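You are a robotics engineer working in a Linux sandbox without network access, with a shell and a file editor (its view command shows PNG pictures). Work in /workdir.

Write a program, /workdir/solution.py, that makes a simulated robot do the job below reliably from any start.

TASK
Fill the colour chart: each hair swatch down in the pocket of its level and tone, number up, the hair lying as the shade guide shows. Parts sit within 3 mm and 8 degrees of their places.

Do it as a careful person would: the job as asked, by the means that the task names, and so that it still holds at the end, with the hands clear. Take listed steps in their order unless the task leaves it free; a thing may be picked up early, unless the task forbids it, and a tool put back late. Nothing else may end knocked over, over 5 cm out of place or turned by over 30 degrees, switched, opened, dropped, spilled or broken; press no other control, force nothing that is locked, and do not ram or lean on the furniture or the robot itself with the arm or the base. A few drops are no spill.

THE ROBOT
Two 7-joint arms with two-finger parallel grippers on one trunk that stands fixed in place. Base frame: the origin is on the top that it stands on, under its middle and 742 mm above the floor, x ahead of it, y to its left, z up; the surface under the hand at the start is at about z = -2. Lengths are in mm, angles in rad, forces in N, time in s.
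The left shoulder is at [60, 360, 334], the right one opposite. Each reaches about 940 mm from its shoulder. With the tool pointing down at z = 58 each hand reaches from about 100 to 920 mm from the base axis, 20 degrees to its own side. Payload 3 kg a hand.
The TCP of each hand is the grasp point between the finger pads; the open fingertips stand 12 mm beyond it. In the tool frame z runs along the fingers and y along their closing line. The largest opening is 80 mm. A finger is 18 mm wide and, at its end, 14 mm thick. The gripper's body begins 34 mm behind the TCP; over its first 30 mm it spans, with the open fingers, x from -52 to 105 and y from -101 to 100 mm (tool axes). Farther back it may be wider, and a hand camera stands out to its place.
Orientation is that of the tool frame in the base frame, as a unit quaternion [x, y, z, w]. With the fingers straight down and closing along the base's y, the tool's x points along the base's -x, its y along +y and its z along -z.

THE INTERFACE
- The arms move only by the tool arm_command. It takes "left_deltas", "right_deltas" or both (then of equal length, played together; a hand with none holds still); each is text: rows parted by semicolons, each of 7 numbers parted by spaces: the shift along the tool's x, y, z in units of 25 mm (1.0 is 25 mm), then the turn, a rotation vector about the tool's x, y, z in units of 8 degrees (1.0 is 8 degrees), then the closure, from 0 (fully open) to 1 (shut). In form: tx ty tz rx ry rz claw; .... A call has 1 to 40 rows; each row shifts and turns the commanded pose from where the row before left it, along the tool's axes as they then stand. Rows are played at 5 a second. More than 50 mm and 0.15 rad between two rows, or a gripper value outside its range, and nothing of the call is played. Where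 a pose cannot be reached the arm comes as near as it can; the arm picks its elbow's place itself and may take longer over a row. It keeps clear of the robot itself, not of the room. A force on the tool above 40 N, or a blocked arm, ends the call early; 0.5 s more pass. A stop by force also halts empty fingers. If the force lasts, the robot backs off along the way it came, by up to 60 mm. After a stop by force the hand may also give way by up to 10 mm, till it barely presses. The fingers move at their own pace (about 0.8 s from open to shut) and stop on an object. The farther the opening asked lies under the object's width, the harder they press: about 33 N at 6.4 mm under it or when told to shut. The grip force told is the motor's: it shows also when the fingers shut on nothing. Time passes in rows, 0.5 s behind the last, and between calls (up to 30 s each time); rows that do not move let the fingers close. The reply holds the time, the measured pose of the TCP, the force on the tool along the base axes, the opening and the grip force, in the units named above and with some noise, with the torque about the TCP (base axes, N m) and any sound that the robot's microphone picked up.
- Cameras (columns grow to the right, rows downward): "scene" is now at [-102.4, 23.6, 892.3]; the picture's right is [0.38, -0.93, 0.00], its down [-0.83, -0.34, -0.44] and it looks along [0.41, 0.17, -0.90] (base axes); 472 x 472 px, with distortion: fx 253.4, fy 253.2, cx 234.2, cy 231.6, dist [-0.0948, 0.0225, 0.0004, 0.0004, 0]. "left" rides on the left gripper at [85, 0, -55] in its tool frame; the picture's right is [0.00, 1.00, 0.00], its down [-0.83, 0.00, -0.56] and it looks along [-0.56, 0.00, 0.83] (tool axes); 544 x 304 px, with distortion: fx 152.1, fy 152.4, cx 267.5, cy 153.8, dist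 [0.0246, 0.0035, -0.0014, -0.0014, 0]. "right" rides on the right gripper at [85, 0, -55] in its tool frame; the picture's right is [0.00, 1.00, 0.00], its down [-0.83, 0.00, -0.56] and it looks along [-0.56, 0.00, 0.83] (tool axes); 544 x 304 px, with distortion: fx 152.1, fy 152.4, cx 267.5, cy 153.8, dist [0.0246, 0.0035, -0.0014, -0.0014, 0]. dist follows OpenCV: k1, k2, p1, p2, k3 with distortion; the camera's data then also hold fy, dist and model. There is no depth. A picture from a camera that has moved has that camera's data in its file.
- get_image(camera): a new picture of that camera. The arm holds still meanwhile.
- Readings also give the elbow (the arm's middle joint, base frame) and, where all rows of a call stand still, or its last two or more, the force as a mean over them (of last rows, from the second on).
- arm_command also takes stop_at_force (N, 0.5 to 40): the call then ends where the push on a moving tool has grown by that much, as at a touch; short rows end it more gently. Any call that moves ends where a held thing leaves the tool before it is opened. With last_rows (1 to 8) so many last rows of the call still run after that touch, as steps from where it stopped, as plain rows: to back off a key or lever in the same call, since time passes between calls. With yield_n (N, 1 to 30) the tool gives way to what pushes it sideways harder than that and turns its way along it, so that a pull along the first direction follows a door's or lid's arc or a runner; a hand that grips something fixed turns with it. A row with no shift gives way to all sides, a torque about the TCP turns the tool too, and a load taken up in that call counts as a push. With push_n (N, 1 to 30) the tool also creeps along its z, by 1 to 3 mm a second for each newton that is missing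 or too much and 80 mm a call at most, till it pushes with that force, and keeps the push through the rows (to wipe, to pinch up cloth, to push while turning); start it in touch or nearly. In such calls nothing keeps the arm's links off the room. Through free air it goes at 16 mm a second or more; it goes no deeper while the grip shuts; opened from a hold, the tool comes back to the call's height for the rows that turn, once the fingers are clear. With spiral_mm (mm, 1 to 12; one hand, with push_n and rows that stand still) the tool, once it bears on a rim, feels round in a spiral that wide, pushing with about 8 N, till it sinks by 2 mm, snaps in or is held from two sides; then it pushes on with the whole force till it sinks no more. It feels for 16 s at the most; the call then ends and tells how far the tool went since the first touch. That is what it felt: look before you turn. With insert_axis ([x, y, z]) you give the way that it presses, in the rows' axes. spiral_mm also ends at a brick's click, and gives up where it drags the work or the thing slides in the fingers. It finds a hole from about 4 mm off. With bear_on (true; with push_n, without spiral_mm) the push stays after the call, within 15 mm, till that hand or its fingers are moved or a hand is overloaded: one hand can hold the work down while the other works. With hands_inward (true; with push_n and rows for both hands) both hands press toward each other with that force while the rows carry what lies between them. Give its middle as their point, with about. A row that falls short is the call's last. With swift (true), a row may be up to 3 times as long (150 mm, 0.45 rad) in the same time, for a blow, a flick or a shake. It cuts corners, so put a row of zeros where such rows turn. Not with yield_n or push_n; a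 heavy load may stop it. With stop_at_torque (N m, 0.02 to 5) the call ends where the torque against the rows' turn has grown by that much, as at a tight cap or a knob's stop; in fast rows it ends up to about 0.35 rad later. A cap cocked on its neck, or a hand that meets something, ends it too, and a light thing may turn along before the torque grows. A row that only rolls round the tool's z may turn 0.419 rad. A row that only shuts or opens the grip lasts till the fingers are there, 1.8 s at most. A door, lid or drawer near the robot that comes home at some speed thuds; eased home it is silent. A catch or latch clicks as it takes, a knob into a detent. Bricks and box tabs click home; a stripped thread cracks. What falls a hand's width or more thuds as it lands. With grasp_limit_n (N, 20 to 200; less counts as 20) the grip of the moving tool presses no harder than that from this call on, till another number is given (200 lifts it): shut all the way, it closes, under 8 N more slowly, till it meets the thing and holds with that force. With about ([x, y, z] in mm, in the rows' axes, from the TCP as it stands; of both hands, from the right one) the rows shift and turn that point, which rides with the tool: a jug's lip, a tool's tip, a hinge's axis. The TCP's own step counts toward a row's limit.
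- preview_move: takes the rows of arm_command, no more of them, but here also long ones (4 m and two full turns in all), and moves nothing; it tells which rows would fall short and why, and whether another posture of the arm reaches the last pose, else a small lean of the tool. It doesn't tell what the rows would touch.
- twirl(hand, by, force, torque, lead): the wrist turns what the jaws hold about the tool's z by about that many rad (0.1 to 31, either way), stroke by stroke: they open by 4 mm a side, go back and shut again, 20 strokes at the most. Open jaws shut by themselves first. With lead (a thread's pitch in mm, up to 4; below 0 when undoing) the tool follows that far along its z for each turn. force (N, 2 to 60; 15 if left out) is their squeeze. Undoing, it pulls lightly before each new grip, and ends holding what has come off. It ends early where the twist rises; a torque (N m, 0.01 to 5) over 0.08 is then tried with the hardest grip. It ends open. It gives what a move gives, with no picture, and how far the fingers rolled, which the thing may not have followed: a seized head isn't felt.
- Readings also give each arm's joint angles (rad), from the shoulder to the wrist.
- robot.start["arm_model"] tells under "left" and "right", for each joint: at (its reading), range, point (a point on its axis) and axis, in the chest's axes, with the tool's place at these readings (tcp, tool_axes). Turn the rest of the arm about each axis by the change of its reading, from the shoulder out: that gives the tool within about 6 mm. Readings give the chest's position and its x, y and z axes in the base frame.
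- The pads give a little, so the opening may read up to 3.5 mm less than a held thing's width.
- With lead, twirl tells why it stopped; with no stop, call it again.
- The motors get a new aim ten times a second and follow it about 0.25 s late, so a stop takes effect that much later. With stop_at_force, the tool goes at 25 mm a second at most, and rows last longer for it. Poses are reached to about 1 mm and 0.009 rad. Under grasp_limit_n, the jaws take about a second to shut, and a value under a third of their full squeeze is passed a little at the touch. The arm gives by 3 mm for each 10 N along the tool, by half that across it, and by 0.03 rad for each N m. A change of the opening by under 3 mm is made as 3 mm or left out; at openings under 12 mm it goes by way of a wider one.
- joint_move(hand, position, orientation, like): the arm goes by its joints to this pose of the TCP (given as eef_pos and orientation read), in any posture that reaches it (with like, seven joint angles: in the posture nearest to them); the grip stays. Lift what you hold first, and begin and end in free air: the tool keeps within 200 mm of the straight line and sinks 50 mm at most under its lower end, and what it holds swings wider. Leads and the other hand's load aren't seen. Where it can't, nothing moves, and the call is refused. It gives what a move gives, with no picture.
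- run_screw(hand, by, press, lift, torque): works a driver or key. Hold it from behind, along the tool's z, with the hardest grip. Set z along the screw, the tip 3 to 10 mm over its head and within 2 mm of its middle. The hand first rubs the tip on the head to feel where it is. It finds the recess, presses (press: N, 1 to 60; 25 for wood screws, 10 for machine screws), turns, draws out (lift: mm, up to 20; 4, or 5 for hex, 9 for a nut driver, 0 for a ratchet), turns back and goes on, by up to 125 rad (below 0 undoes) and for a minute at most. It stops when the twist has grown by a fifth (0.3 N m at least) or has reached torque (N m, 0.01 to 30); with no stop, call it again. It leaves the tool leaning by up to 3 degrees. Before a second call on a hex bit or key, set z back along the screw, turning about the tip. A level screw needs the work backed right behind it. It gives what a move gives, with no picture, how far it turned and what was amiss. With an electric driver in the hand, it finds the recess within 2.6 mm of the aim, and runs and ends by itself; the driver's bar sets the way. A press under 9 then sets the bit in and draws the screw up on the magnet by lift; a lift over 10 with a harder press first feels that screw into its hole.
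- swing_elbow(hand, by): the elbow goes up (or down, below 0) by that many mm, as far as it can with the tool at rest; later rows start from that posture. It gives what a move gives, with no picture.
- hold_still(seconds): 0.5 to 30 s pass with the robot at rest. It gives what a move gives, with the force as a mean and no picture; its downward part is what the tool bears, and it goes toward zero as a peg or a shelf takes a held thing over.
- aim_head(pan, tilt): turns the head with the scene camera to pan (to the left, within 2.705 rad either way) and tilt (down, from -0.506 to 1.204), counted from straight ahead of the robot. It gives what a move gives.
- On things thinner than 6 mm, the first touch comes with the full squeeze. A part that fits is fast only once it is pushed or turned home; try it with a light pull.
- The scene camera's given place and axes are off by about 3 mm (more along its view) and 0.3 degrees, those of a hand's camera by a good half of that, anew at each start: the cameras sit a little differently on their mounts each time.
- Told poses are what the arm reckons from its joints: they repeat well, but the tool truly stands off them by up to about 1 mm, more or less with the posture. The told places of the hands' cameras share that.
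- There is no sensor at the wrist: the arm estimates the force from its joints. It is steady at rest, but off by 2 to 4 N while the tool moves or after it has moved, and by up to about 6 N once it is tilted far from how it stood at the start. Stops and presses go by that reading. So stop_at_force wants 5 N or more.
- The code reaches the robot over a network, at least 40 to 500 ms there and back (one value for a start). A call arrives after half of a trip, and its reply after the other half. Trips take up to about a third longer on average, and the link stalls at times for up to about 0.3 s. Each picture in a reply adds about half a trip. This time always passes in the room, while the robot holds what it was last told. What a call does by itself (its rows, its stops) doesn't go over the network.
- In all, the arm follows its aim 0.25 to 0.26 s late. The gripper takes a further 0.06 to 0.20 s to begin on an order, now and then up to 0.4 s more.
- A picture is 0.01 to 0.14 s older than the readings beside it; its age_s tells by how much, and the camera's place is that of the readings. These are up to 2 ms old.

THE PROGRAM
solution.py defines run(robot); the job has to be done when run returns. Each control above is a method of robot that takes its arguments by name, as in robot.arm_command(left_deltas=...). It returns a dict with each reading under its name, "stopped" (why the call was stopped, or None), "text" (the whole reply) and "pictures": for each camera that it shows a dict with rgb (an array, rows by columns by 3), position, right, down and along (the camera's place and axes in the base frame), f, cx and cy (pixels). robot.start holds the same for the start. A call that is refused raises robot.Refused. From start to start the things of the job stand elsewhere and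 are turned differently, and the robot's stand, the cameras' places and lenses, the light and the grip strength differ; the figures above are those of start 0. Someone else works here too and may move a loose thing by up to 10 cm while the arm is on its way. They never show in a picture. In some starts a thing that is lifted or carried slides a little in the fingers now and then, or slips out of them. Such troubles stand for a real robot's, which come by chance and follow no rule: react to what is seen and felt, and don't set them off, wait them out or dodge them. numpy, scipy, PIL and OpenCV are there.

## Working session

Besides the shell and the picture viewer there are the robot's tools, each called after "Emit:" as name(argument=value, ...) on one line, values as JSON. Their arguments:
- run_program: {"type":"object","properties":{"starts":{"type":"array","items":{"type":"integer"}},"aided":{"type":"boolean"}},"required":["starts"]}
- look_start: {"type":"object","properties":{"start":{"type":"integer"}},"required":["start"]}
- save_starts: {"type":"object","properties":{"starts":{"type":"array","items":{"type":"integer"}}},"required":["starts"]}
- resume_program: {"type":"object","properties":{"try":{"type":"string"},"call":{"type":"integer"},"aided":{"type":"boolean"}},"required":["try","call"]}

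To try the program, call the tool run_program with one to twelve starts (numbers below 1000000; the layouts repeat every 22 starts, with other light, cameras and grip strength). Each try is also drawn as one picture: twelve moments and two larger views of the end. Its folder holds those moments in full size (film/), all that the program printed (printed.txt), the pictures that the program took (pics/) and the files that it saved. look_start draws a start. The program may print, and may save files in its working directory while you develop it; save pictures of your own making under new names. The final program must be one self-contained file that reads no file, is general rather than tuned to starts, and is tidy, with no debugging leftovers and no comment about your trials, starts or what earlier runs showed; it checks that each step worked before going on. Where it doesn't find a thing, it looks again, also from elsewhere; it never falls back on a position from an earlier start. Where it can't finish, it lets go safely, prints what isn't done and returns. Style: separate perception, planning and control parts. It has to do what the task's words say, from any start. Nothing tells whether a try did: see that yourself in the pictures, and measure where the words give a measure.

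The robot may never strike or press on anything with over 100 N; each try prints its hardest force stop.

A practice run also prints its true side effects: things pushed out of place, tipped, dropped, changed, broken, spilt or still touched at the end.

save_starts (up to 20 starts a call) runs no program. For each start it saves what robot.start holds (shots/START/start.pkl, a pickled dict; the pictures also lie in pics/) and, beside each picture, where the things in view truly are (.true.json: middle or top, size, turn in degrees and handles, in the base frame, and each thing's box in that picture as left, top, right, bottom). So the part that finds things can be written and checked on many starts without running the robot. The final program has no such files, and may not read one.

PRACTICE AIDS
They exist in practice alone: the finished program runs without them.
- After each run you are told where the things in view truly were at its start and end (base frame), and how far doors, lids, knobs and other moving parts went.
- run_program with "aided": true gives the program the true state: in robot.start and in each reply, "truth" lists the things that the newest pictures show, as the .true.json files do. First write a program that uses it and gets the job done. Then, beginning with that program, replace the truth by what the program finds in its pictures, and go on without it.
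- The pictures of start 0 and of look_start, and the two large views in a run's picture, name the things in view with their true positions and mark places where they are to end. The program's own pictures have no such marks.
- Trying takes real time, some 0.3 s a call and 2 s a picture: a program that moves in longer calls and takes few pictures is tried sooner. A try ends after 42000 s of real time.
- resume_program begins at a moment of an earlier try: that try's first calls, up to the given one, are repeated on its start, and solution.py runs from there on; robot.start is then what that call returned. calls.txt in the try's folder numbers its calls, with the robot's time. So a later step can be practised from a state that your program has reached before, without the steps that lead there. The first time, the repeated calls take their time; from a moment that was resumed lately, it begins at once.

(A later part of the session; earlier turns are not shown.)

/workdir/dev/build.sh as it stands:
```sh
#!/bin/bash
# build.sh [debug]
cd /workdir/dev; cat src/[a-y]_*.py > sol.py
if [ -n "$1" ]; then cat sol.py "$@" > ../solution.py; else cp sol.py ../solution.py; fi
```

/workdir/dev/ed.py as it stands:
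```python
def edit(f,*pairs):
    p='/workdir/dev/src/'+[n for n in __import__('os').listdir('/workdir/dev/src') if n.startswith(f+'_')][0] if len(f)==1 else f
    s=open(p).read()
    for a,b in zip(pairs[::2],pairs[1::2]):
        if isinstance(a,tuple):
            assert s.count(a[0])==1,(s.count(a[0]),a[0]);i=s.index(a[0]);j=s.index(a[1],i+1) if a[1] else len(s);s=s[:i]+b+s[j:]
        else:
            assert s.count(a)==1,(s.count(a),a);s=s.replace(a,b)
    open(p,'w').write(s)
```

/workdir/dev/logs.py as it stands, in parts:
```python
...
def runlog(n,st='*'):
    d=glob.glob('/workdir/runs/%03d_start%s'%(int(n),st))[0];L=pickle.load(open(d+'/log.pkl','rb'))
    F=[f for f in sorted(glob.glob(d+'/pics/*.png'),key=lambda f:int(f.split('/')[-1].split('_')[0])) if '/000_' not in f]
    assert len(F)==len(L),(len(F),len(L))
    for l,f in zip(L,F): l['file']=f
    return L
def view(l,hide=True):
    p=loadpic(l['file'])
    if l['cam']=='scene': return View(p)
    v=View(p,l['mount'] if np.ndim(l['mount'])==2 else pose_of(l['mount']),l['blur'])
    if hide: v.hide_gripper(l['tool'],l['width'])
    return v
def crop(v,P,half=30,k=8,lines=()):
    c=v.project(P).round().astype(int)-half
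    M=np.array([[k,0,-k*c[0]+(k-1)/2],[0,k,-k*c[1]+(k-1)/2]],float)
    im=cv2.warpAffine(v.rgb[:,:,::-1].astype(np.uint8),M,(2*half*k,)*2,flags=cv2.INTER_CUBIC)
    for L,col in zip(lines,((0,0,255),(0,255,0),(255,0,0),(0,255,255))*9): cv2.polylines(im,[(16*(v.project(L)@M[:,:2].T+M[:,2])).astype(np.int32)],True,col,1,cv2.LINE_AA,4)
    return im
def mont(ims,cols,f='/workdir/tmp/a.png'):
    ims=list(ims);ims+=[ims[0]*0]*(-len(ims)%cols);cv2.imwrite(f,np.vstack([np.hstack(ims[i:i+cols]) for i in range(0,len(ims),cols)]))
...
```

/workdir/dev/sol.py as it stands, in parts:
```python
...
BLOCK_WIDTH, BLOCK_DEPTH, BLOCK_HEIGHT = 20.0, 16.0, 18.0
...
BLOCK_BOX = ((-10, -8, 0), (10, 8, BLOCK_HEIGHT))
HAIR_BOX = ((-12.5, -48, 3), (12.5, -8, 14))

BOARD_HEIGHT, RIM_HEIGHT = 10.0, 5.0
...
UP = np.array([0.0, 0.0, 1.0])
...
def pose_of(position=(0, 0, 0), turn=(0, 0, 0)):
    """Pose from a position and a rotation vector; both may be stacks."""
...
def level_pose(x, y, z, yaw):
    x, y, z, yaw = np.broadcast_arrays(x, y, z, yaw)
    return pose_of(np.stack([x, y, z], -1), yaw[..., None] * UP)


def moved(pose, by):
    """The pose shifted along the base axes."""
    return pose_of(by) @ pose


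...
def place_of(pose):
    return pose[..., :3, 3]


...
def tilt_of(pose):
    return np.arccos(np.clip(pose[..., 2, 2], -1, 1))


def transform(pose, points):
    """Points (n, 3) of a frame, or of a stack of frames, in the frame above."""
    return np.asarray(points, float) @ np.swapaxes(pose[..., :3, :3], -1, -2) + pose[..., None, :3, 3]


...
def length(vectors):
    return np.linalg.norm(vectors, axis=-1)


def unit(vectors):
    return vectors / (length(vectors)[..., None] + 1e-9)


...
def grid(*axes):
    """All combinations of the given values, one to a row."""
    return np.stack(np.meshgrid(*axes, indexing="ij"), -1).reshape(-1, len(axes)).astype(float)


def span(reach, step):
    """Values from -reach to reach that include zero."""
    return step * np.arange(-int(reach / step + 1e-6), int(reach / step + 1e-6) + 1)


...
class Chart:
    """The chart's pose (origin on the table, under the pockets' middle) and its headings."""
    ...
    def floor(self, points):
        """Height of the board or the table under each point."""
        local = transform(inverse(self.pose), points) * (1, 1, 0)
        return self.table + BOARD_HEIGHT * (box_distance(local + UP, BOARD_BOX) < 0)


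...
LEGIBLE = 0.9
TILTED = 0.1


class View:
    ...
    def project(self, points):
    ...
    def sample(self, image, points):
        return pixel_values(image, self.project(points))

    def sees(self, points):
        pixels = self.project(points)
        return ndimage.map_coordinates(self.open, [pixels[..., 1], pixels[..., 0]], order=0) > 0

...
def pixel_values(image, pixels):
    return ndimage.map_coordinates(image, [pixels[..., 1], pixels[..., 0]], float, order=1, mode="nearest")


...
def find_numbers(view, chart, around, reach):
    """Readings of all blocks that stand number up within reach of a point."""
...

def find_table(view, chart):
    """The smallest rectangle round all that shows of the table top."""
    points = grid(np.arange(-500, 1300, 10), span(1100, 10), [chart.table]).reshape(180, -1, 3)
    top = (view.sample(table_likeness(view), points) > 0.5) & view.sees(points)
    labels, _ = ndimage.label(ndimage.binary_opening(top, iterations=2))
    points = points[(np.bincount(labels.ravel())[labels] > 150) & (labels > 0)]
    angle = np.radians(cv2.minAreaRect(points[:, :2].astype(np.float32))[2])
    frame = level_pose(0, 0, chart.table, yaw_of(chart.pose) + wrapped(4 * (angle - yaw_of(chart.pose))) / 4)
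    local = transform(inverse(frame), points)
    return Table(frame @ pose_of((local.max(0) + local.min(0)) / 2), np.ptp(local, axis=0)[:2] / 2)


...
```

```bash
cd /workdir/runs; cat 015_start{4,16,21}/printed.txt | grep '^R drag' | sed 's/R drag //; s/dir\///g; s/ ok / /' | sort -k4,4V -k3,3 | awk '{print}' | cut -c1-110
```

```text
pos side -1 p0 tool -171 sw -29 dz -0.2 -0.4 went 17 moved 16 -1 turn 0 tilt 0 0 F 1 4 STOPPED
pos side -1 p0 tool 41 sw -46 dz 0.0 -0.1 went 68 moved 68 0 turn 0 tilt 0 0 F -1 7 
push side -1 p0 tool -37 sw -53 dz 0.3 -0.2 went 68 moved 68 0 turn 0 tilt 0 0 F -3 8 
push side -1 p0 tool -98 sw -174 dz 0.5 0.0 went 68 moved 68 1 turn 0 tilt 0 0 F -3 8 
pos side 0 p0 tool 106 sw 22 dz 0.3 0.2 went 70 moved 68 -1 turn 0 tilt 0 0 F -2 6 
pos side 0 p0 tool 160 sw 58 dz 0.2 0.0 went 13 moved 12 0 turn 0 tilt 0 0 F -2 4 STOPPED
pos side 0 p0 tool 35 sw 104 dz 0.3 0.3 went 68 moved 69 0 turn 0 tilt 0 0 F -1 6 
pos side 0 p0 tool 68 sw 159 dz 0.4 0.3 went 15 moved 13 0 turn 0 tilt 0 0 F 0 4 STOPPED
push side 0 p0 tool -12 sw 96 dz 0.4 0.6 went 16 moved 18 0 turn 0 tilt 0 0 F 1 -1 STOPPED
push side 0 p0 tool -77 sw -2 dz 0.5 0.2 went 35 moved 34 -1 turn 0 tilt 0 0 F -2 0 STOPPED
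push side 0 p0 tool -98 sw -148 dz 0.5 0.5 went 15 moved 19 0 turn 0 tilt 0 0 F 1 0 STOPPED
push side 0 p0 tool 35 sw 61 dz 0.3 0.1 went 69 moved 68 0 turn 0 tilt 0 0 F -3 7 
pos side 1 p0 tool -134 sw 148 dz 0.4 0.5 went 69 moved 69 0 turn 1 tilt 0 0 F -4 4 
pos side 1 p0 tool -150 sw 24 dz 0.5 0.6 went 40 moved 40 0 turn 0 tilt 0 0 F 0 5 STOPPED
pos side 1 p0 tool -54 sw 140 dz 0.4 0.1 went 68 moved 68 1 turn 0 tilt 0 0 F -4 8 
pos side 1 p0 tool 108 sw -98 dz 0.3 0.2 went 69 moved 69 0 turn 0 tilt 0 0 F -1 3 
pos side 1 p0 tool 151 sw -39 dz 0.3 -0.3 went 69 moved 69 1 turn 0 tilt 0 0 F -3 5 
push side 1 p0 tool -150 sw 73 dz -0.3 -0.5 went 59 moved 60 0 turn 0 tilt 0 0 F 0 1 STOPPED
push side 1 p0 tool -170 sw 35 dz 0.4 0.1 went 69 moved 69 2 turn 0 tilt 0 0 F -3 9 
push side 1 p0 tool -2 sw -166 dz 0.2 -0.3 went 69 moved 69 0 turn 0 tilt 0 0 F -4 8 
push side 1 p0 tool -22 sw -64 dz 0.6 -0.0 went 9 moved 14 0 turn 0 tilt 0 0 F 2 1 STOPPED
push side 1 p0 tool -39 sw -11 dz 0.3 0.3 went 68 moved 68 0 turn 0 tilt 0 0 F -2 8 
pos side -1 p15 tool -79 sw -117 dz 0.1 -0.5 went 1 moved 0 0 turn -2 tilt 0 0 F -1 2 STOPPED
pos side 0 p15 tool 119 sw -138 dz 0.4 0.4 went 70 moved 71 1 turn 0 tilt 0 0 F -2 6 
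pos side 1 p15 tool 3 sw -121 dz 0.7 0.5 went 27 moved 31 1 turn 0 tilt 0 0 F -1 -3 STOPPED
pos side 1 p15 tool 58 sw 172 dz -0.1 -0.2 went 68 moved 69 0 turn 0 tilt 0 0 F -3 6 
pos side 1 p15 tool 71 sw 128 dz 0.3 -0.1 went 37 moved 38 2 turn -4 tilt 0 0 F 1 1 STOPPED
push side 1 p15 tool -9 sw 177 dz 0.3 -0.1 went 35 moved 34 1 turn 2 tilt 0 0 F 0 -1 STOPPED
push side 1 p15 tool 166 sw 138 dz 0.5 -0.1 went 70 moved 68 1 turn 0 tilt 0 0 F -3 7 
push side 1 p15 tool 8 sw -73 dz 0.4 -0.2 went 68 moved 68 1 turn 0 tilt 0 0 F -2 7 
pos side -1 p30 tool -8 sw 115 dz 0.3 -0.5 went 68 moved 68 -1 turn 0 tilt 0 0 F -1 4 
pos side -1 p30 tool 163 sw -46 dz 0.1 -0.3 went 70 moved 69 0 turn 0 tilt 0 0 F -2 10 
push side -1 p30 tool 115 sw -133 dz 0.5 0.0 went 37 moved 42 1 turn 0 tilt 0 0 F 2 0 STOPPED
pos side 0 p30 tool -1 sw -107 dz 0.1 0.1 went 42 moved 49 1 turn 0 tilt 1 0 F 1 4 STOPPED
pos side 0 p30 tool 114 sw 91 dz 1.3 0.6 went 68 moved 65 -1 turn 0 tilt 0 0 F -4 5 
pos side 0 p30 tool 21 sw 149 dz 0.6 0.5 went 69 moved 70 0 turn 0 tilt 0 0 F -4 7 
push side 0 p30 tool 59 sw 163 dz 0.5 0.4 went 68 moved 69 0 turn 0 tilt 0 0 F -4 8 
pos side 1 p30 tool -139 sw 57 dz -0.0 -0.5 went 69 moved 69 -1 turn 0 tilt 0 0 F -4 7 
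pos side 1 p30 tool -149 sw 30 dz 0.4 -0.1 went 64 moved 65 0 turn 0 tilt 0 0 F 1 4 STOPPED
pos side 1 p30 tool -71 sw 141 dz -0.5 -0.6 went 50 moved 52 0 turn 0 tilt 0 0 F -2 4 STOPPED
push side 1 p30 tool 114 sw 153 dz 0.3 -0.0 went 69 moved 68 1 turn 0 tilt 0 0 F -4 7 
pos side -1 p44 tool 0 sw 77 dz 0.6 0.5 went 69 moved 69 0 turn 0 tilt 0 0 F -1 3 
push side -1 p44 tool 143 sw -123 dz 0.0 -0.6 went 69 moved 69 2 turn 0 tilt 0 0 F -2 11 
push side -1 p44 tool 144 sw 175 dz -0.1 -0.6 went 68 moved 68 0 turn 0 tilt 0 0 F -2 9 
pos side 0 p44 tool -29 sw 148 dz 0.8 0.5 went 67 moved 68 0 turn 0 tilt 0 0 F -1 4 
pos side 0 p44 tool -37 sw 8 dz 0.4 0.2 went 68 moved 68 0 turn 0 tilt 0 0 F -4 6 
pos side 0 p44 tool -63 sw -89 dz 0.9 0.4 went 68 moved 69 0 turn -1 tilt 0 0 F -1 4 
pos side 0 p44 tool 75 sw -49 dz -0.2 0.0 went 69 moved 70 -2 turn -9 tilt 0 0 F -1 5 
push side 0 p44 tool -22 sw -118 dz 0.8 0.5 went 67 moved 68 0 turn 0 tilt 0 0 F -5 8 
push side 0 p44 tool -30 sw 59 dz 0.8 0.5 went 68 moved 67 0 turn 0 tilt 0 0 F -4 8 
push side 0 p44 tool -34 sw 100 dz 0.4 0.1 went 68 moved 68 -3 turn -2 tilt 0 0 F -5 7 
push side 0 p44 tool 125 sw -31 dz 0.7 0.9 went 6 moved 11 0 turn 0 tilt 0 0 F -1 -2 STOPPED
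pos side 1 p44 tool 150 sw 9 dz 0.4 0.1 went 69 moved 68 -1 turn 0 tilt 0 0 F -4 5 
pos side 1 p44 tool 172 sw 9 dz 0.3 0.3 went 2 moved 1 -1 turn 0 tilt 0 0 F -2 -0 STOPPED
push side 1 p44 tool -159 sw -58 dz 0.2 -0.5 went 69 moved 69 -1 turn 0 tilt 0 0 F -2 8 
push side 1 p44 tool -79 sw 79 dz 0.3 -0.3 went 68 moved 67 2 turn -2 tilt 0 0 F -4 7 
push side 1 p44 tool 23 sw -161 dz -0.1 -0.7 went 68 moved 67 0 turn 0 tilt 0 0 F -2 8 
push side 0 p-15 tool -130 sw -150 dz 0.0 0.2 went 66 moved 67 0 turn 0 tilt 0 0 F 0 -0 STOPPED
pos side 1 p-15 tool 60 sw -110 dz 0.6 0.4 went 69 moved 69 0 turn 0 tilt 0 0 F -5 2 
push side 1 p-15 tool -160 sw -68 dz 0.0 -0.4 went 71 moved 70 1 turn 0 tilt 0 0 F -4 8 
push side 1 p-15 tool -87 sw 97 dz 0.2 -0.3 went 70 moved 69 -1 turn 0 tilt 0 0 F -4 7 
push side 1 p-15 tool 7 sw -107 dz -0.1 -0.5 went 70 moved 69 0 turn 0 tilt 0 0 F -2 11 
pos side -1 p-26 tool 26 sw -157 dz -0.1 -0.3 went 69 moved 70 1 turn 1 tilt 0 0 F -5 8 
pos side 0 p-26 tool -68 sw 125 dz 0.5 0.3 went 69 moved 68 0 turn 6 tilt 0 0 F -1 8 
pos side 0 p-26 tool 35 sw 149 dz 0.2 0.2 went 63 moved 62 1 turn 0 tilt 0 0 F -0 6 STOPPED
pos side 0 p-26 tool 38 sw -144 dz -0.1 -0.2 went 69 moved 70 0 turn 2 tilt 0 0 F -2 7 
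push side 0 p-26 tool 32 sw 175 dz 0.3 0.2 went 4 moved 8 1 turn 0 tilt 0 0 F -0 1 STOPPED
pos side -1 p-35 tool 89 sw 168 dz 0.1 0.0 went 14 moved 16 -5 turn 2 tilt 0 0 F -1 6 STOPPED
pos side 1 p-35 tool -98 sw 64 dz 0.5 -0.1 went 32 moved 33 0 turn 0 tilt 0 0 F -0 -0 STOPPED
push side 1 p-35 tool 102 sw -117 dz 0.0 -0.4 went 71 moved 70 1 turn 0 tilt 0 0 F -3 6 
```

```bash
cd /workdir/runs; cat 015_start{4,16,21}/printed.txt | grep '^R push' | sed 's/R push  //; s/dir\///g; s/ ok / /; s/dz [^w]*went [0-9]* //; s/ F .*[0-9]//' | sort -k7,7n | cut -c1-90; cat 015_start{3,12,18,2}/printed.txt | grep '^R drop' | sed "s/.*'tilt': //; s/,.*//" | sort -n | tr '\n' ' '; grep -h -A1 "passed its" 015_start*/printed.txt | grep -v '^--' | sed 's/.*limit at/limit/' | cut -c1-100
```

```text
side 1 p35 tool 69 sw -174 moved 63 21 turn 72 tilt 0 0 
side 0 p0 tool -115 sw -161 moved 65 24 turn 83 tilt 0 0 
side -1 p-15 tool -69 sw -148 moved 68 -8 turn 24 tilt 0 0 
side -1 p20 tool 83 sw -148 moved 70 13 turn 56 tilt 1 0 
side 0 p-15 tool -103 sw -144 moved 71 21 turn 76 tilt 0 0 
side 1 p0 tool 64 sw -141 moved 60 19 turn 77 tilt 0 0 
side 0 p20 tool -92 sw -129 moved 77 12 turn 72 tilt 0 0 
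side 0 p0 tool 105 sw -124 moved 79 3 turn 63 tilt 0 0 
side 0 p35 tool -100 sw -122 moved 76 5 turn -13 tilt 0 0 
side 1 p20 tool -94 sw -122 moved 73 5 turn 18 tilt 0 0 
side -1 p0 tool -111 sw -114 moved 65 10 turn -3 tilt 0 0 
side 0 p-15 tool -106 sw -110 moved 75 7 turn -3 tilt 0 0 
side 0 p20 tool -90 sw -110 moved 76 0 turn -18 tilt 0 0 
side 0 p-15 tool 80 sw -108 moved 73 5 turn -9 tilt 0 0 
side 1 p35 tool 93 sw -94 moved 66 -2 turn -8 tilt 0 0 
side 0 p0 tool 98 sw -89 moved 75 -4 turn -8 tilt 0 0 
side 0 p20 tool 85 sw -87 moved 75 2 turn 6 tilt 0 0 
side 1 p20 tool 79 sw -85 moved 64 6 turn 15 tilt 0 0 
side -1 p20 tool 68 sw -84 NO dz 11.0 11.0 went -3 moved 0 0 turn 0 tilt 0 0 STOPPED
side 1 p0 tool 100 sw -80 moved 67 -6 turn 0 tilt 0 0 
side 1 p20 tool 74 sw -80 NO moved 0 0 turn 0 tilt 0 0 STOPPED
side 0 p35 tool -88 sw -76 moved 75 0 turn 11 tilt 0 0 
side 0 p35 tool 73 sw -58 moved 74 3 turn -45 tilt 0 0 
side 1 p0 tool 73 sw -48 moved 68 5 turn -40 tilt 0 0 
side 1 p-24 tool 96 sw -43 moved 68 -12 turn -56 tilt 0 0 
side -1 p35 tool -85 sw -42 moved 70 -8 turn -56 tilt 0 0 
side -1 p35 tool 97 sw -21 moved 68 -19 turn -70 tilt 0 0 
side -1 p35 tool 110 sw -10 moved 58 -23 turn -74 tilt 0 0 
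side 0 p-15 tool -88 sw 3 moved 78 -14 turn -70 tilt 0 0 
side 0 p35 tool -75 sw 9 moved 74 -20 turn -71 tilt 0 0 
side -1 p0 tool 96 sw 38 moved 65 -21 turn -62 tilt 0 0 
side -1 p35 tool -100 sw 38 moved 69 -15 turn -41 tilt 0 0 
side -1 p35 tool -70 sw 54 moved 61 -22 turn -38 tilt 0 0 
side 1 p20 tool -86 sw 73 moved 61 -3 turn -9 tilt 0 0 STOPPED
side 0 p-15 tool -105 sw 74 moved 97 -14 turn -18 tilt 5 0 
side 1 p0 tool -97 sw 77 moved 109 0 turn -4 tilt 0 0 
side 1 p35 tool 88 sw 80 moved 98 -14 turn -19 tilt 11 0 
side -1 p20 tool 106 sw 90 moved 107 -2 turn -4 tilt 2 0 
side 1 p-15 tool -73 sw 91 moved 107 -8 turn -11 tilt 1 0 
side -1 p20 tool -70 sw 100 moved 93 1 turn 0 tilt 3 0 
side 1 p0 tool 101 sw 112 moved 77 -5 turn -40 tilt 0 0 
side 1 p35 tool -87 sw 112 NO dz 5.0 5.0 went -40 moved 0 0 turn 0 tilt 0 0 STOPPED
side -1 p-15 tool -72 sw 118 moved 71 9 turn 8 tilt 0 0 
side -1 p0 tool -66 sw 140 moved 72 7 turn 18 tilt 0 0 
side 0 p35 tool 111 sw 142 moved 82 5 turn 13 tilt 0 0 
side -1 p-15 tool 104 sw 150 moved 72 11 turn 38 tilt 0 0 
side 0 p35 tool -70 sw 153 moved 79 10 turn 53 tilt 0 0 
side -1 p20 tool -82 sw 154 moved 71 13 turn 47 tilt 0 0 
0 0 0 0 0 0 0 0 0 0 0 0 0 0 0 3 4 5 5 5 6 7 14 16 18 90 90 90 90 90 90 94 159 159 limit 48 N (the readings are from after the stop); the commanded [386.2, 502.8, 28.6] [-1.0, 2.1, -2
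R drag pos side 1 p15 dir/tool 3 dir/sw -121 ok dz 0.7 0.5 went 27 moved 31 1 turn 0 tilt 0 0 F -1 -
limit 40 N (the readings are from after the stop); the commanded [346.5, 405.3, 25.5] [-2.2, -1.6, -
R drag pos side 1 p44 dir/tool 172 dir/sw 9 ok dz 0.3 0.3 went 2 moved 1 -1 turn 0 tilt 0 0 F -2 -0 
limit 48 N (the readings are from after the stop); the commande [365.5, -536.8, 24.2] [0.6, -0.9, -1
R drag push side 1 p15 dir/tool -9 dir/sw 177 ok dz 0.3 -0.1 went 35 moved 34 1 turn 2 tilt 0 0 F 0 
limit 40 N (the readings are from after the stop); the command [319.9, -447.3, 25.6] [1.5, -2.4, -0.
R drag push side 0 p44 dir/tool -34 dir/sw 100 ok dz 0.4 0.1 went 68 moved 68 -3 turn -2 tilt 0 0 F 
limit 40 N (the readings are from after the stop); the commande [444.1, -440.3, 26.6] [-0.1, -1.3, 2
R drag pos side -1 p15 dir/tool -79 dir/sw -117 ok dz 0.1 -0.5 went 1 moved 0 0 turn -2 tilt 0 0 F -
limit 40 N (the readings are from after the stop); the commande [306.5, 543.9, 28.1] [0.2, -1.6, -1.
 412.9    STOP #284 stopped in row 11 (left hand): the force on the tool changed by as much as was a
limit 67 N (the readings are from after the stop); the command [439.9, -378.9, 28.1] [-2.4, 0.3, 3.2
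R drag push side 1 p-35 dir/tool 102 dir/sw -117 ok dz 0.0 -0.4 went 71 moved 70 1 turn 0 tilt 0 0 F
```

```bash
cd /workdir/dev
cat > dropdata.py <<'E'
from logs import *
def cases():
    out=[]
    for st in (3,12,18,2):
        L=runlog(15,st);G={}
        for l in L:
            for n in l['notes']:
                if n[0]=='drop': G.setdefault(n[1],dict(st=st,k=n[1],point=n[2],t=n[3],shade=n[4],known=n[5],logs=[],chart=Chart(l['chart']),guide=l['guide']))['logs'].append(l)
        out+=G.values()
    return out
E
cat > t.py <<'E'
from dropdata import *
C=cases();print([(i,c['shade'],c['t']['tilt'],len(c['logs'])) for i,c in enumerate(C)])
ims=[]
for c in [c for c in C if c['t']['tilt']>50]:
    for l in c['logs']: ims.append(crop(view(l),np.array(c['t']['centre']),45,2))
mont(ims,10)
E
python t.py
```

```text
[(0, '8.4', 90, 5), (1, '10.1', 0, 5), (2, '6.1', 0, 5), (3, '4.6', 90, 5), (4, '4.4', 6, 5), (5, '8.3', 5, 5), (6, '4.1', 159, 5), (7, '8.6', 159, 5), (8, '10.4', 0, 5), (9, '10.1', 0, 5), (10, '10.3', 0, 5), (11, '8.3', 3, 5), (12, '8.4', 0, 5), (13, '4.3', 0, 5), (14, '6.4', 90, 5), (15, '4.4', 90, 5), (16, '6.6', 0, 5), (17, '6.3', 5, 5), (18, '10.6', 0, 5), (19, '10.1', 0, 5), (20, '6.4', 14, 5), (21, '8.6', 94, 5), (22, '10.3', 0, 5), (23, '10.4', 18, 5), (24, '8.1', 90, 5), (25, '8.1', 5, 5), (26, '6.4', 4, 5), (27, '10.3', 0, 5), (28, '6.3', 16, 5), (29, '8.4', 7, 5), (30, '6.6', 90, 5), (31, '8.6', 0, 5), (32, '8.3', 0, 5), (33, '10.6', 0, 5)]
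```

View /workdir/tmp/a.png

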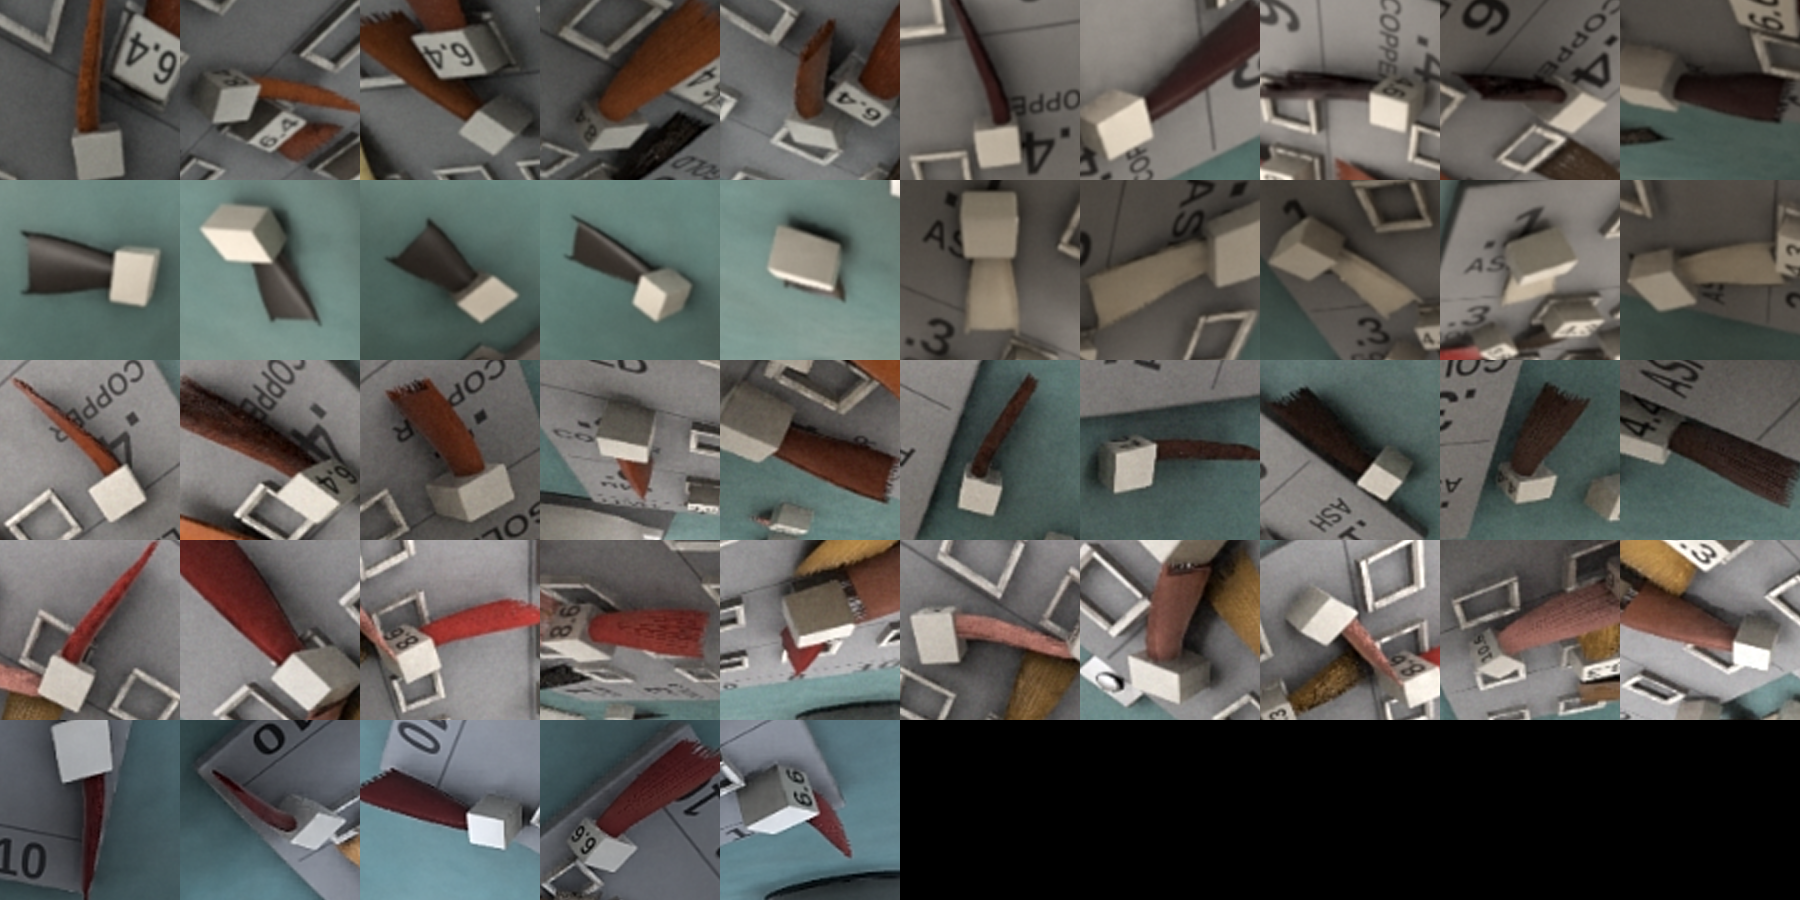

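```bash
cd /workdir/dev; python - <<'E'
from ed import edit
edit('a','HAIR_BOX = ((-12.5, -48, 3), (12.5, -8, 14))\n','''HAIR_BOX = ((-12.5, -48, 0), (12.5, -8, 14))
BLOCK_MIDDLE = np.array([0, 0, BLOCK_HEIGHT / 2])
# Elliptic sections of the hair: y, height of the middle, half width and half thickness.
HAIR_SECTIONS = np.array([(-9, 11, 7, 3), (-18, 10.5, 8.8, 2.8), (-27, 8.5, 10.5, 2.4), (-36, 6, 11.7, 2), (-45, 3, 12.3, 1.4)])
''')
edit('b','def find_table(view, chart):','''def edge_map(view, blur):
    """For each pixel a complex number: twice the direction of the edge there, 1 long if it is a clear one."""
    down, right = np.gradient(np.log(cv2.GaussianBlur(view.rgb, (0, 0), 0.7) + 20), axis=(0, 1))
    doubled = (down - 1j * right) ** 2
    return ndimage.gaussian_filter(view.open * doubled.sum(2) / (abs(doubled).sum(2) + EDGE_NOISE), blur)


def block_edges():
    """The block's edges as rows of points, and the normals of the two faces at each."""
    half = np.array([BLOCK_WIDTH, BLOCK_DEPTH, BLOCK_HEIGHT]) / 2
    lines, normals = [], []
    for axis, a, b in itertools.product(range(3), (-1, 1), (-1, 1)):
        lines.append(np.roll(grid(np.linspace(-0.9, 0.9, len(HAIR_SECTIONS)), [a], [b]), axis, 1) * half + BLOCK_MIDDLE)
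        normals.append(np.roll([(0, a, 0), (0, 0, b)], axis, 1))
    return np.array(lines), np.array(normals)


BLOCK_EDGES, EDGE_FACES = block_edges()


def hair_outlines(towards):
    """The two lines that bound the hair, seen from each of these directions."""
    y, z, wide, thick = HAIR_SECTIONS.T
    halves = np.column_stack([wide, 0 * y, thick])
    outward = unit(np.cross(towards, (0, 1, 0))[:, None] * halves) * halves
    return np.column_stack([0 * y, y, z]) + np.stack([outward, -outward], 1)


def shape_scores(views, edge_maps, poses):
    """How well the pictures' edges follow the block and the hair of a swatch at each pose, 1 at best."""
    found, sought = np.zeros((2, 2, len(poses)))
    for view, edges in zip(views, edge_maps):
        towards = unit(np.einsum("ni,nij->nj", place_of(view.pose) - place_of(poses), poses[:, :3, :3]) - BLOCK_MIDDLE)
        facing = (EDGE_FACES @ towards.T).max(1).T > 0.1
        for part, (lines, shown) in enumerate([(BLOCK_EDGES, facing[..., None]), (hair_outlines(towards), 1)]):
            pixels = view.project(transform(poses[:, None], lines))
            middles = np.clip((pixels[:, :, 1:] + pixels[:, :, :-1] + 1) / 2, 0, np.array(edges.shape[::-1]) - 1).astype(int)
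            steps = np.diff(pixels, axis=2) @ (1, 1j) + 1e-6
            weights = shown * np.minimum(abs(steps), 4) * (0.2 + 0.8 * view.open[middles[..., 1], middles[..., 0]])
            found[part] += (weights * (edges[middles[..., 1], middles[..., 0]] * steps.conj() / steps).real).sum((1, 2))
            sought[part] += weights.sum((1, 2))
    shares = found / (sought + 5)
    return (shares.mean(0) + shares.min(0)) / 2


def find_bright_faces(views, chart, around, reach, count):
    """Places over the table or the chart where all pictures show something as light and wide as a block."""
    axis, heights = span(reach, 2.5), chart.table + np.arange(15, 56, 2.5)
    points = grid(around[0] + axis, around[1] + axis, heights).reshape(len(axis), len(axis), -1, 3)
    light = np.zeros(points.shape[:3])
    for view in views:
        white = np.log(ndimage.grey_opening(cv2.GaussianBlur(view.rgb.min(2), (0, 0), 0.7), 5) + 10)
        standing_out = ndimage.gaussian_filter(np.clip(white - ndimage.grey_opening(white, 41), 0, 0.3), 3.5)
        light += np.sqrt(np.where(view.sees(points), view.sample(standing_out, points), 0.05))
    peaks = light == ndimage.maximum_filter(light, 7)
    return points[peaks][np.argsort(-light[peaks])[:count]]


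def find_shape(views, chart, around, reach, known):
    """Pose of a swatch that lies any way up near a point and is none of the known ones, or None."""
    rough, fine = ([edge_map(view, blur) for view in views] for blur in (2.0, 0.8))
    taken = np.array([transform(pose, [BLOCK_MIDDLE])[0] for pose in known] + [1000 * UP])
    yaw, pitch, roll = grid(np.arange(30) * np.pi / 15, span(0.5, 0.25), np.arange(12) * np.pi / 6).T
    turns = pose_of(turn=Rotation.from_euler("ZXY", np.column_stack([yaw, pitch, roll])).as_rotvec())
    turns = np.vstack([turns, level_pose(0, 0, 0, np.unique(yaw)) @ pose_of(turn=(-np.pi / 2, 0, 0))])

    def score(blocks, edge_maps):
        vacant = length(place_of(blocks)[:, None] - taken).min(1) > 13
        above = place_of(blocks)[:, 2] > chart.floor(place_of(blocks)) + 6
        return shape_scores(views, edge_maps, blocks @ pose_of(-BLOCK_MIDDLE)) * vacant * above

    trials = np.vstack([moved(turns, face - BLOCK_MIDDLE) for face in find_bright_faces(views, chart, around, reach, 20)
                        if length(face - BLOCK_MIDDLE - taken).min() > 10][:8] + [turns[:1]])
    blocks, random = trials[np.argsort(-score(trials, rough))[:40]], np.random.default_rng(0)
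    for size in np.geomspace(2.5, 0.3, 20):
        nudges = size * np.vstack([np.zeros(6), random.normal(size=(30, 6))])
        trials = blocks[:, None] @ pose_of(0.6 * nudges[:, :3], nudges[:, 3:] * (0.035, 0.07, 0.035))
        scores = score(trials.reshape(-1, 4, 4), rough if size > 1.2 else fine).reshape(len(blocks), -1)
        blocks = trials[np.arange(len(blocks)), scores.argmax(1)]
    find_shape.score = scores.max()
    return blocks[scores.max(1).argmax()] @ pose_of(-BLOCK_MIDDLE) if scores.max() > LEAST_SHAPE_SCORE else None


def find_table(view, chart):''','TILTED = 0.1\n','TILTED = 0.1\nEDGE_NOISE, LEAST_SHAPE_SCORE = 0.004, 0.0\n')
E
./build.sh dbg.py; cat > t_shape.py <<'E'
from dropdata import *
import sol
C=cases();R={}
a,b=int(sys.argv[1]),int(sys.argv[2])
for i,c in list(enumerate(C))[a::b]:
    V=[view(l) for l in c['logs']][:4];t0=time.time()
    T={tuple(t['centre']):t for l in c['logs'][:4] for t in l['truth'] if t['name']=='hair swatch'}
    known=[p for p,_ in c['known']];out=[];txt=''
    for j in range(7):
        P=find_shape(V,c['chart'],c['point'],90,known);s=find_shape.score
        m=transform(P,[(0,-20,9)])[0];t=min(T.values(),key=lambda t:length(m-t['centre']));e=length(m-t['centre'])
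        out.append((P,s,e,t));txt+=' | %.2f e%.1f t%d/%d d%d'%(s,e,np.degrees(tilt_of(P)),t['tilt'],length((m-c['point'])[:2])) if e<8 else ' | %.2f X'%s
        known.append(P)
        if s<.42: break
    R[i]=out;print(i,c['t']['tilt'],txt,'%.0fs'%(time.time()-t0),flush=True)
pickle.dump(R,open('/tmp/shape%d.pkl'%a,'wb'))
E
export OMP_NUM_THREADS=1; (python t_shape.py 0 2 > /tmp/p1.txt & python t_shape.py 1 2 > /tmp/p2.txt; wait); sort -n /tmp/p1.txt /tmp/p2.txt
```

```text
0 90  | 0.60 e0.4 t90/90 d15 | 0.37 X 2s
1 0  | 0.26 X 1s
2 0  | 0.25 X 1s
3 90  | 0.61 e0.8 t89/90 d3 | 0.36 X 2s
4 6  | 0.25 X 1s
5 5  | 0.61 e1.1 t89/90 d41 | 0.57 e0.5 t4/5 d2 | 0.55 e0.9 t90/90 d83 | 0.30 X 5s
6 159  | 0.72 e0.5 t161/159 d13 | 0.26 X 2s
7 159  | 0.56 e0.7 t158/159 d16 | 0.24 X 2s
8 0  | 0.63 e0.9 t147/146 d58 | 0.57 e1.1 t90/90 d92 | 0.34 X 3s
9 0  | 0.34 X 1s
10 0  | 0.24 X 1s
11 3  | 0.24 X 1s
12 0  | 0.57 e0.7 t177/180 d49 | 0.48 e0.4 t91/90 d46 | 0.32 X 3s
13 0  | 0.66 e1.3 t2/0 d3 | 0.27 X 2s
14 90  | 0.20 X 1s
15 90  | 0.62 e0.8 t87/90 d20 | 0.28 X 2s
16 0  | 0.25 X 1s
17 5  | 0.54 e1.2 t5/5 d17 | 0.35 X 2s
18 0  | 0.42 e2.9 t91/90 d60 1s
19 0  | 0.54 e1.3 t0/3 d12 | 0.21 X 2s
20 14  | 0.64 e0.5 t14/14 d21 | 0.19 X 2s
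21 94  | 0.65 e0.9 t93/94 d4 | 0.33 X 2s
22 0  | 0.24 X 1s
23 18  | 0.59 e2.0 t15/18 d8 | 0.24 X 2s
24 90  | 0.58 e1.1 t93/94 d43 | 0.51 e1.0 t89/90 d10 | 0.23 X 3s
25 5  | 0.30 X 1s
26 4  | 0.55 e1.0 t3/4 d14 | 0.25 X 2s
27 0  | 0.30 X 1s
28 16  | 0.25 X 1s
29 7  | 0.18 X 1s
30 90  | 0.59 e0.9 t88/90 d10 | 0.35 X 2s
31 0  | 0.69 e0.7 t1/0 d13 | 0.24 X 3s
32 0  | 0.62 e0.3 t2/0 d10 | 0.33 e2.2 t147/0 d9 3s
33 0  | 0.63 e1.0 t90/90 d32 | 0.54 e0.9 t14/16 d89 | 0.24 X 4s
```

```bash
cd /workdir/dev; cat > t.py <<'E'
from dropdata import *
C=cases()
def faces(views, chart, around, reach, count,close,op,bg,clip,sig,root):
    axis, heights = span(reach, 2.5), chart.table + np.arange(15, 56, 2.5)
    points = grid(around[0] + axis, around[1] + axis, heights).reshape(len(axis), len(axis), -1, 3)
    light = np.zeros(points.shape[:3])
    for view in views:
        if not hasattr(view,'pp'): view.pp=view.project(points);view.ss=view.sees(points)
        white = ndimage.grey_opening(ndimage.grey_closing(cv2.GaussianBlur(view.rgb, (0, 0), 0.7).min(2), close),op).astype(np.uint8)
        so = ndimage.gaussian_filter(np.clip(np.log((white+10.)/(cv2.medianBlur(white,bg)+10.)), 0, clip), sig)
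        light += np.where(view.ss, pixel_values(so, view.pp), 0.05)**root
    peaks = light == ndimage.maximum_filter(light, 7)
    return points[peaks][np.argsort(-light[peaks])[:count]]
S=[(1,5,41,.3,3.5,.5),(4,6,61,.3,3.5,.5),(4,6,81,.5,3.5,.5),(1,5,81,.5,3.5,.5),(1,1,81,.5,4,1),(4,4,81,.5,4.5,1),(1,4,81,.5,4.5,1)]
R={s:[] for s in S};tl=[]
for c in C:
    V=[view(l) for l in c['logs']][:4]
    T={tuple(t['centre']):t for l in c['logs'][:4] for t in l['truth'] if t['name']=='hair swatch'}.values()
    B=[(transform(level_pose(*t['centre'],np.radians(t['yaw'])),[(0,20,0)])[0],t) for t in T]
    own=[(b,t) for b,t in B if length((b-c['point'])[:2])<70 and t['tilt']>10];tl+=[t['tilt'] for b,t in own]
    lev=np.array([b for b,t in B if t['tilt']<=10]+[UP*1e3])
    if not own: continue
    for s in S:
        F=faces(V,c['chart'],c['point'],90,40,*s)-9*UP;F=F[length(F[:,None]-lev).min(1)>10]
        for b,t in own:
            d=np.hypot(length((F-t['centre'])[:,:2])-20,(F-t['centre'])[:,2]/2) if t['tilt']>40 else length(F-b)
            R[s].append(int(np.argmax(d<5)) if (d<5).any() else 99)
print(tl)
for s in S: print(s,R[s])
E
OMP_NUM_THREADS=1 python t.py
```

```text
[90, 90, 90, 159, 159, 146, 90, 90, 180, 90, 90, 32, 14, 94, 90, 18, 94, 90, 16, 90, 90]
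(1, 5, 41, 0.3, 3.5, 0.5) [0, 0, 0, 0, 0, 1, 0, 1, 0, 0, 0, 99, 0, 0, 1, 0, 1, 0, 99, 0, 0]
(4, 6, 61, 0.3, 3.5, 0.5) [0, 0, 0, 0, 99, 0, 0, 1, 0, 0, 0, 99, 99, 0, 1, 99, 1, 0, 99, 0, 0]
(4, 6, 81, 0.5, 3.5, 0.5) [0, 0, 0, 0, 99, 0, 0, 1, 0, 0, 0, 99, 99, 0, 1, 0, 1, 0, 99, 0, 0]
(1, 5, 81, 0.5, 3.5, 0.5) [0, 0, 0, 0, 99, 0, 0, 1, 0, 0, 0, 99, 99, 0, 1, 0, 0, 1, 99, 0, 0]
(1, 1, 81, 0.5, 4, 1) [0, 0, 0, 0, 99, 0, 0, 1, 0, 0, 0, 99, 0, 0, 1, 1, 0, 1, 99, 0, 0]
(4, 4, 81, 0.5, 4.5, 1) [0, 0, 0, 0, 99, 0, 0, 1, 0, 0, 0, 99, 99, 0, 1, 0, 1, 0, 99, 0, 0]
(1, 4, 81, 0.5, 4.5, 1) [0, 0, 0, 0, 99, 0, 0, 1, 0, 0, 0, 99, 0, 0, 1, 1, 0, 1, 99, 0, 0]
```

```bash
cd /workdir/dev; cat > t.py <<'E'
from dropdata import *
C=cases();ims=[]
for i,c in enumerate(C):
    T={tuple(t['centre']):t for l in c['logs'][:4] for t in l['truth'] if t['name']=='hair swatch'}.values()
    for t in T:
        if (t['tilt'] in (16,32) or i==14 and t['tilt']==90) and length((t['centre']-c['point'])[:2])<70:
            V=[view(l) for l in c['logs']];print(i,t['centre'],t['tilt'],[[(r.shade,round(np.degrees(tilt_of(r.pose))),length(transform(r.pose,[(0,-20,9)])[0]-t['centre']).round()) for r in find_numbers(v,c['chart'],np.array(t['centre']),35)] for v in V])
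            ims+=[crop(v,np.array(t['centre']),50,3) for v in V]
mont(ims,5)
E
OMP_NUM_THREADS=1 python t.py | sed 's/np.float64//g'
```

```text
14 [318.0, 297.0, 20.0] 90 [[], [], [], [], []]
16 [273.0, 250.0, 31.0] 32 [[('6.6', 32, (1.0))], [('6.6', 33, (1.0))], [], [], []]
28 [403.0, -84.0, 19.0] 16 [[('6.3', 17, (1.0))], [], [('10.4', 0, (63.0)), ('6.3', 15, (2.0))], [('10.4', 0, (62.0))], []]
```

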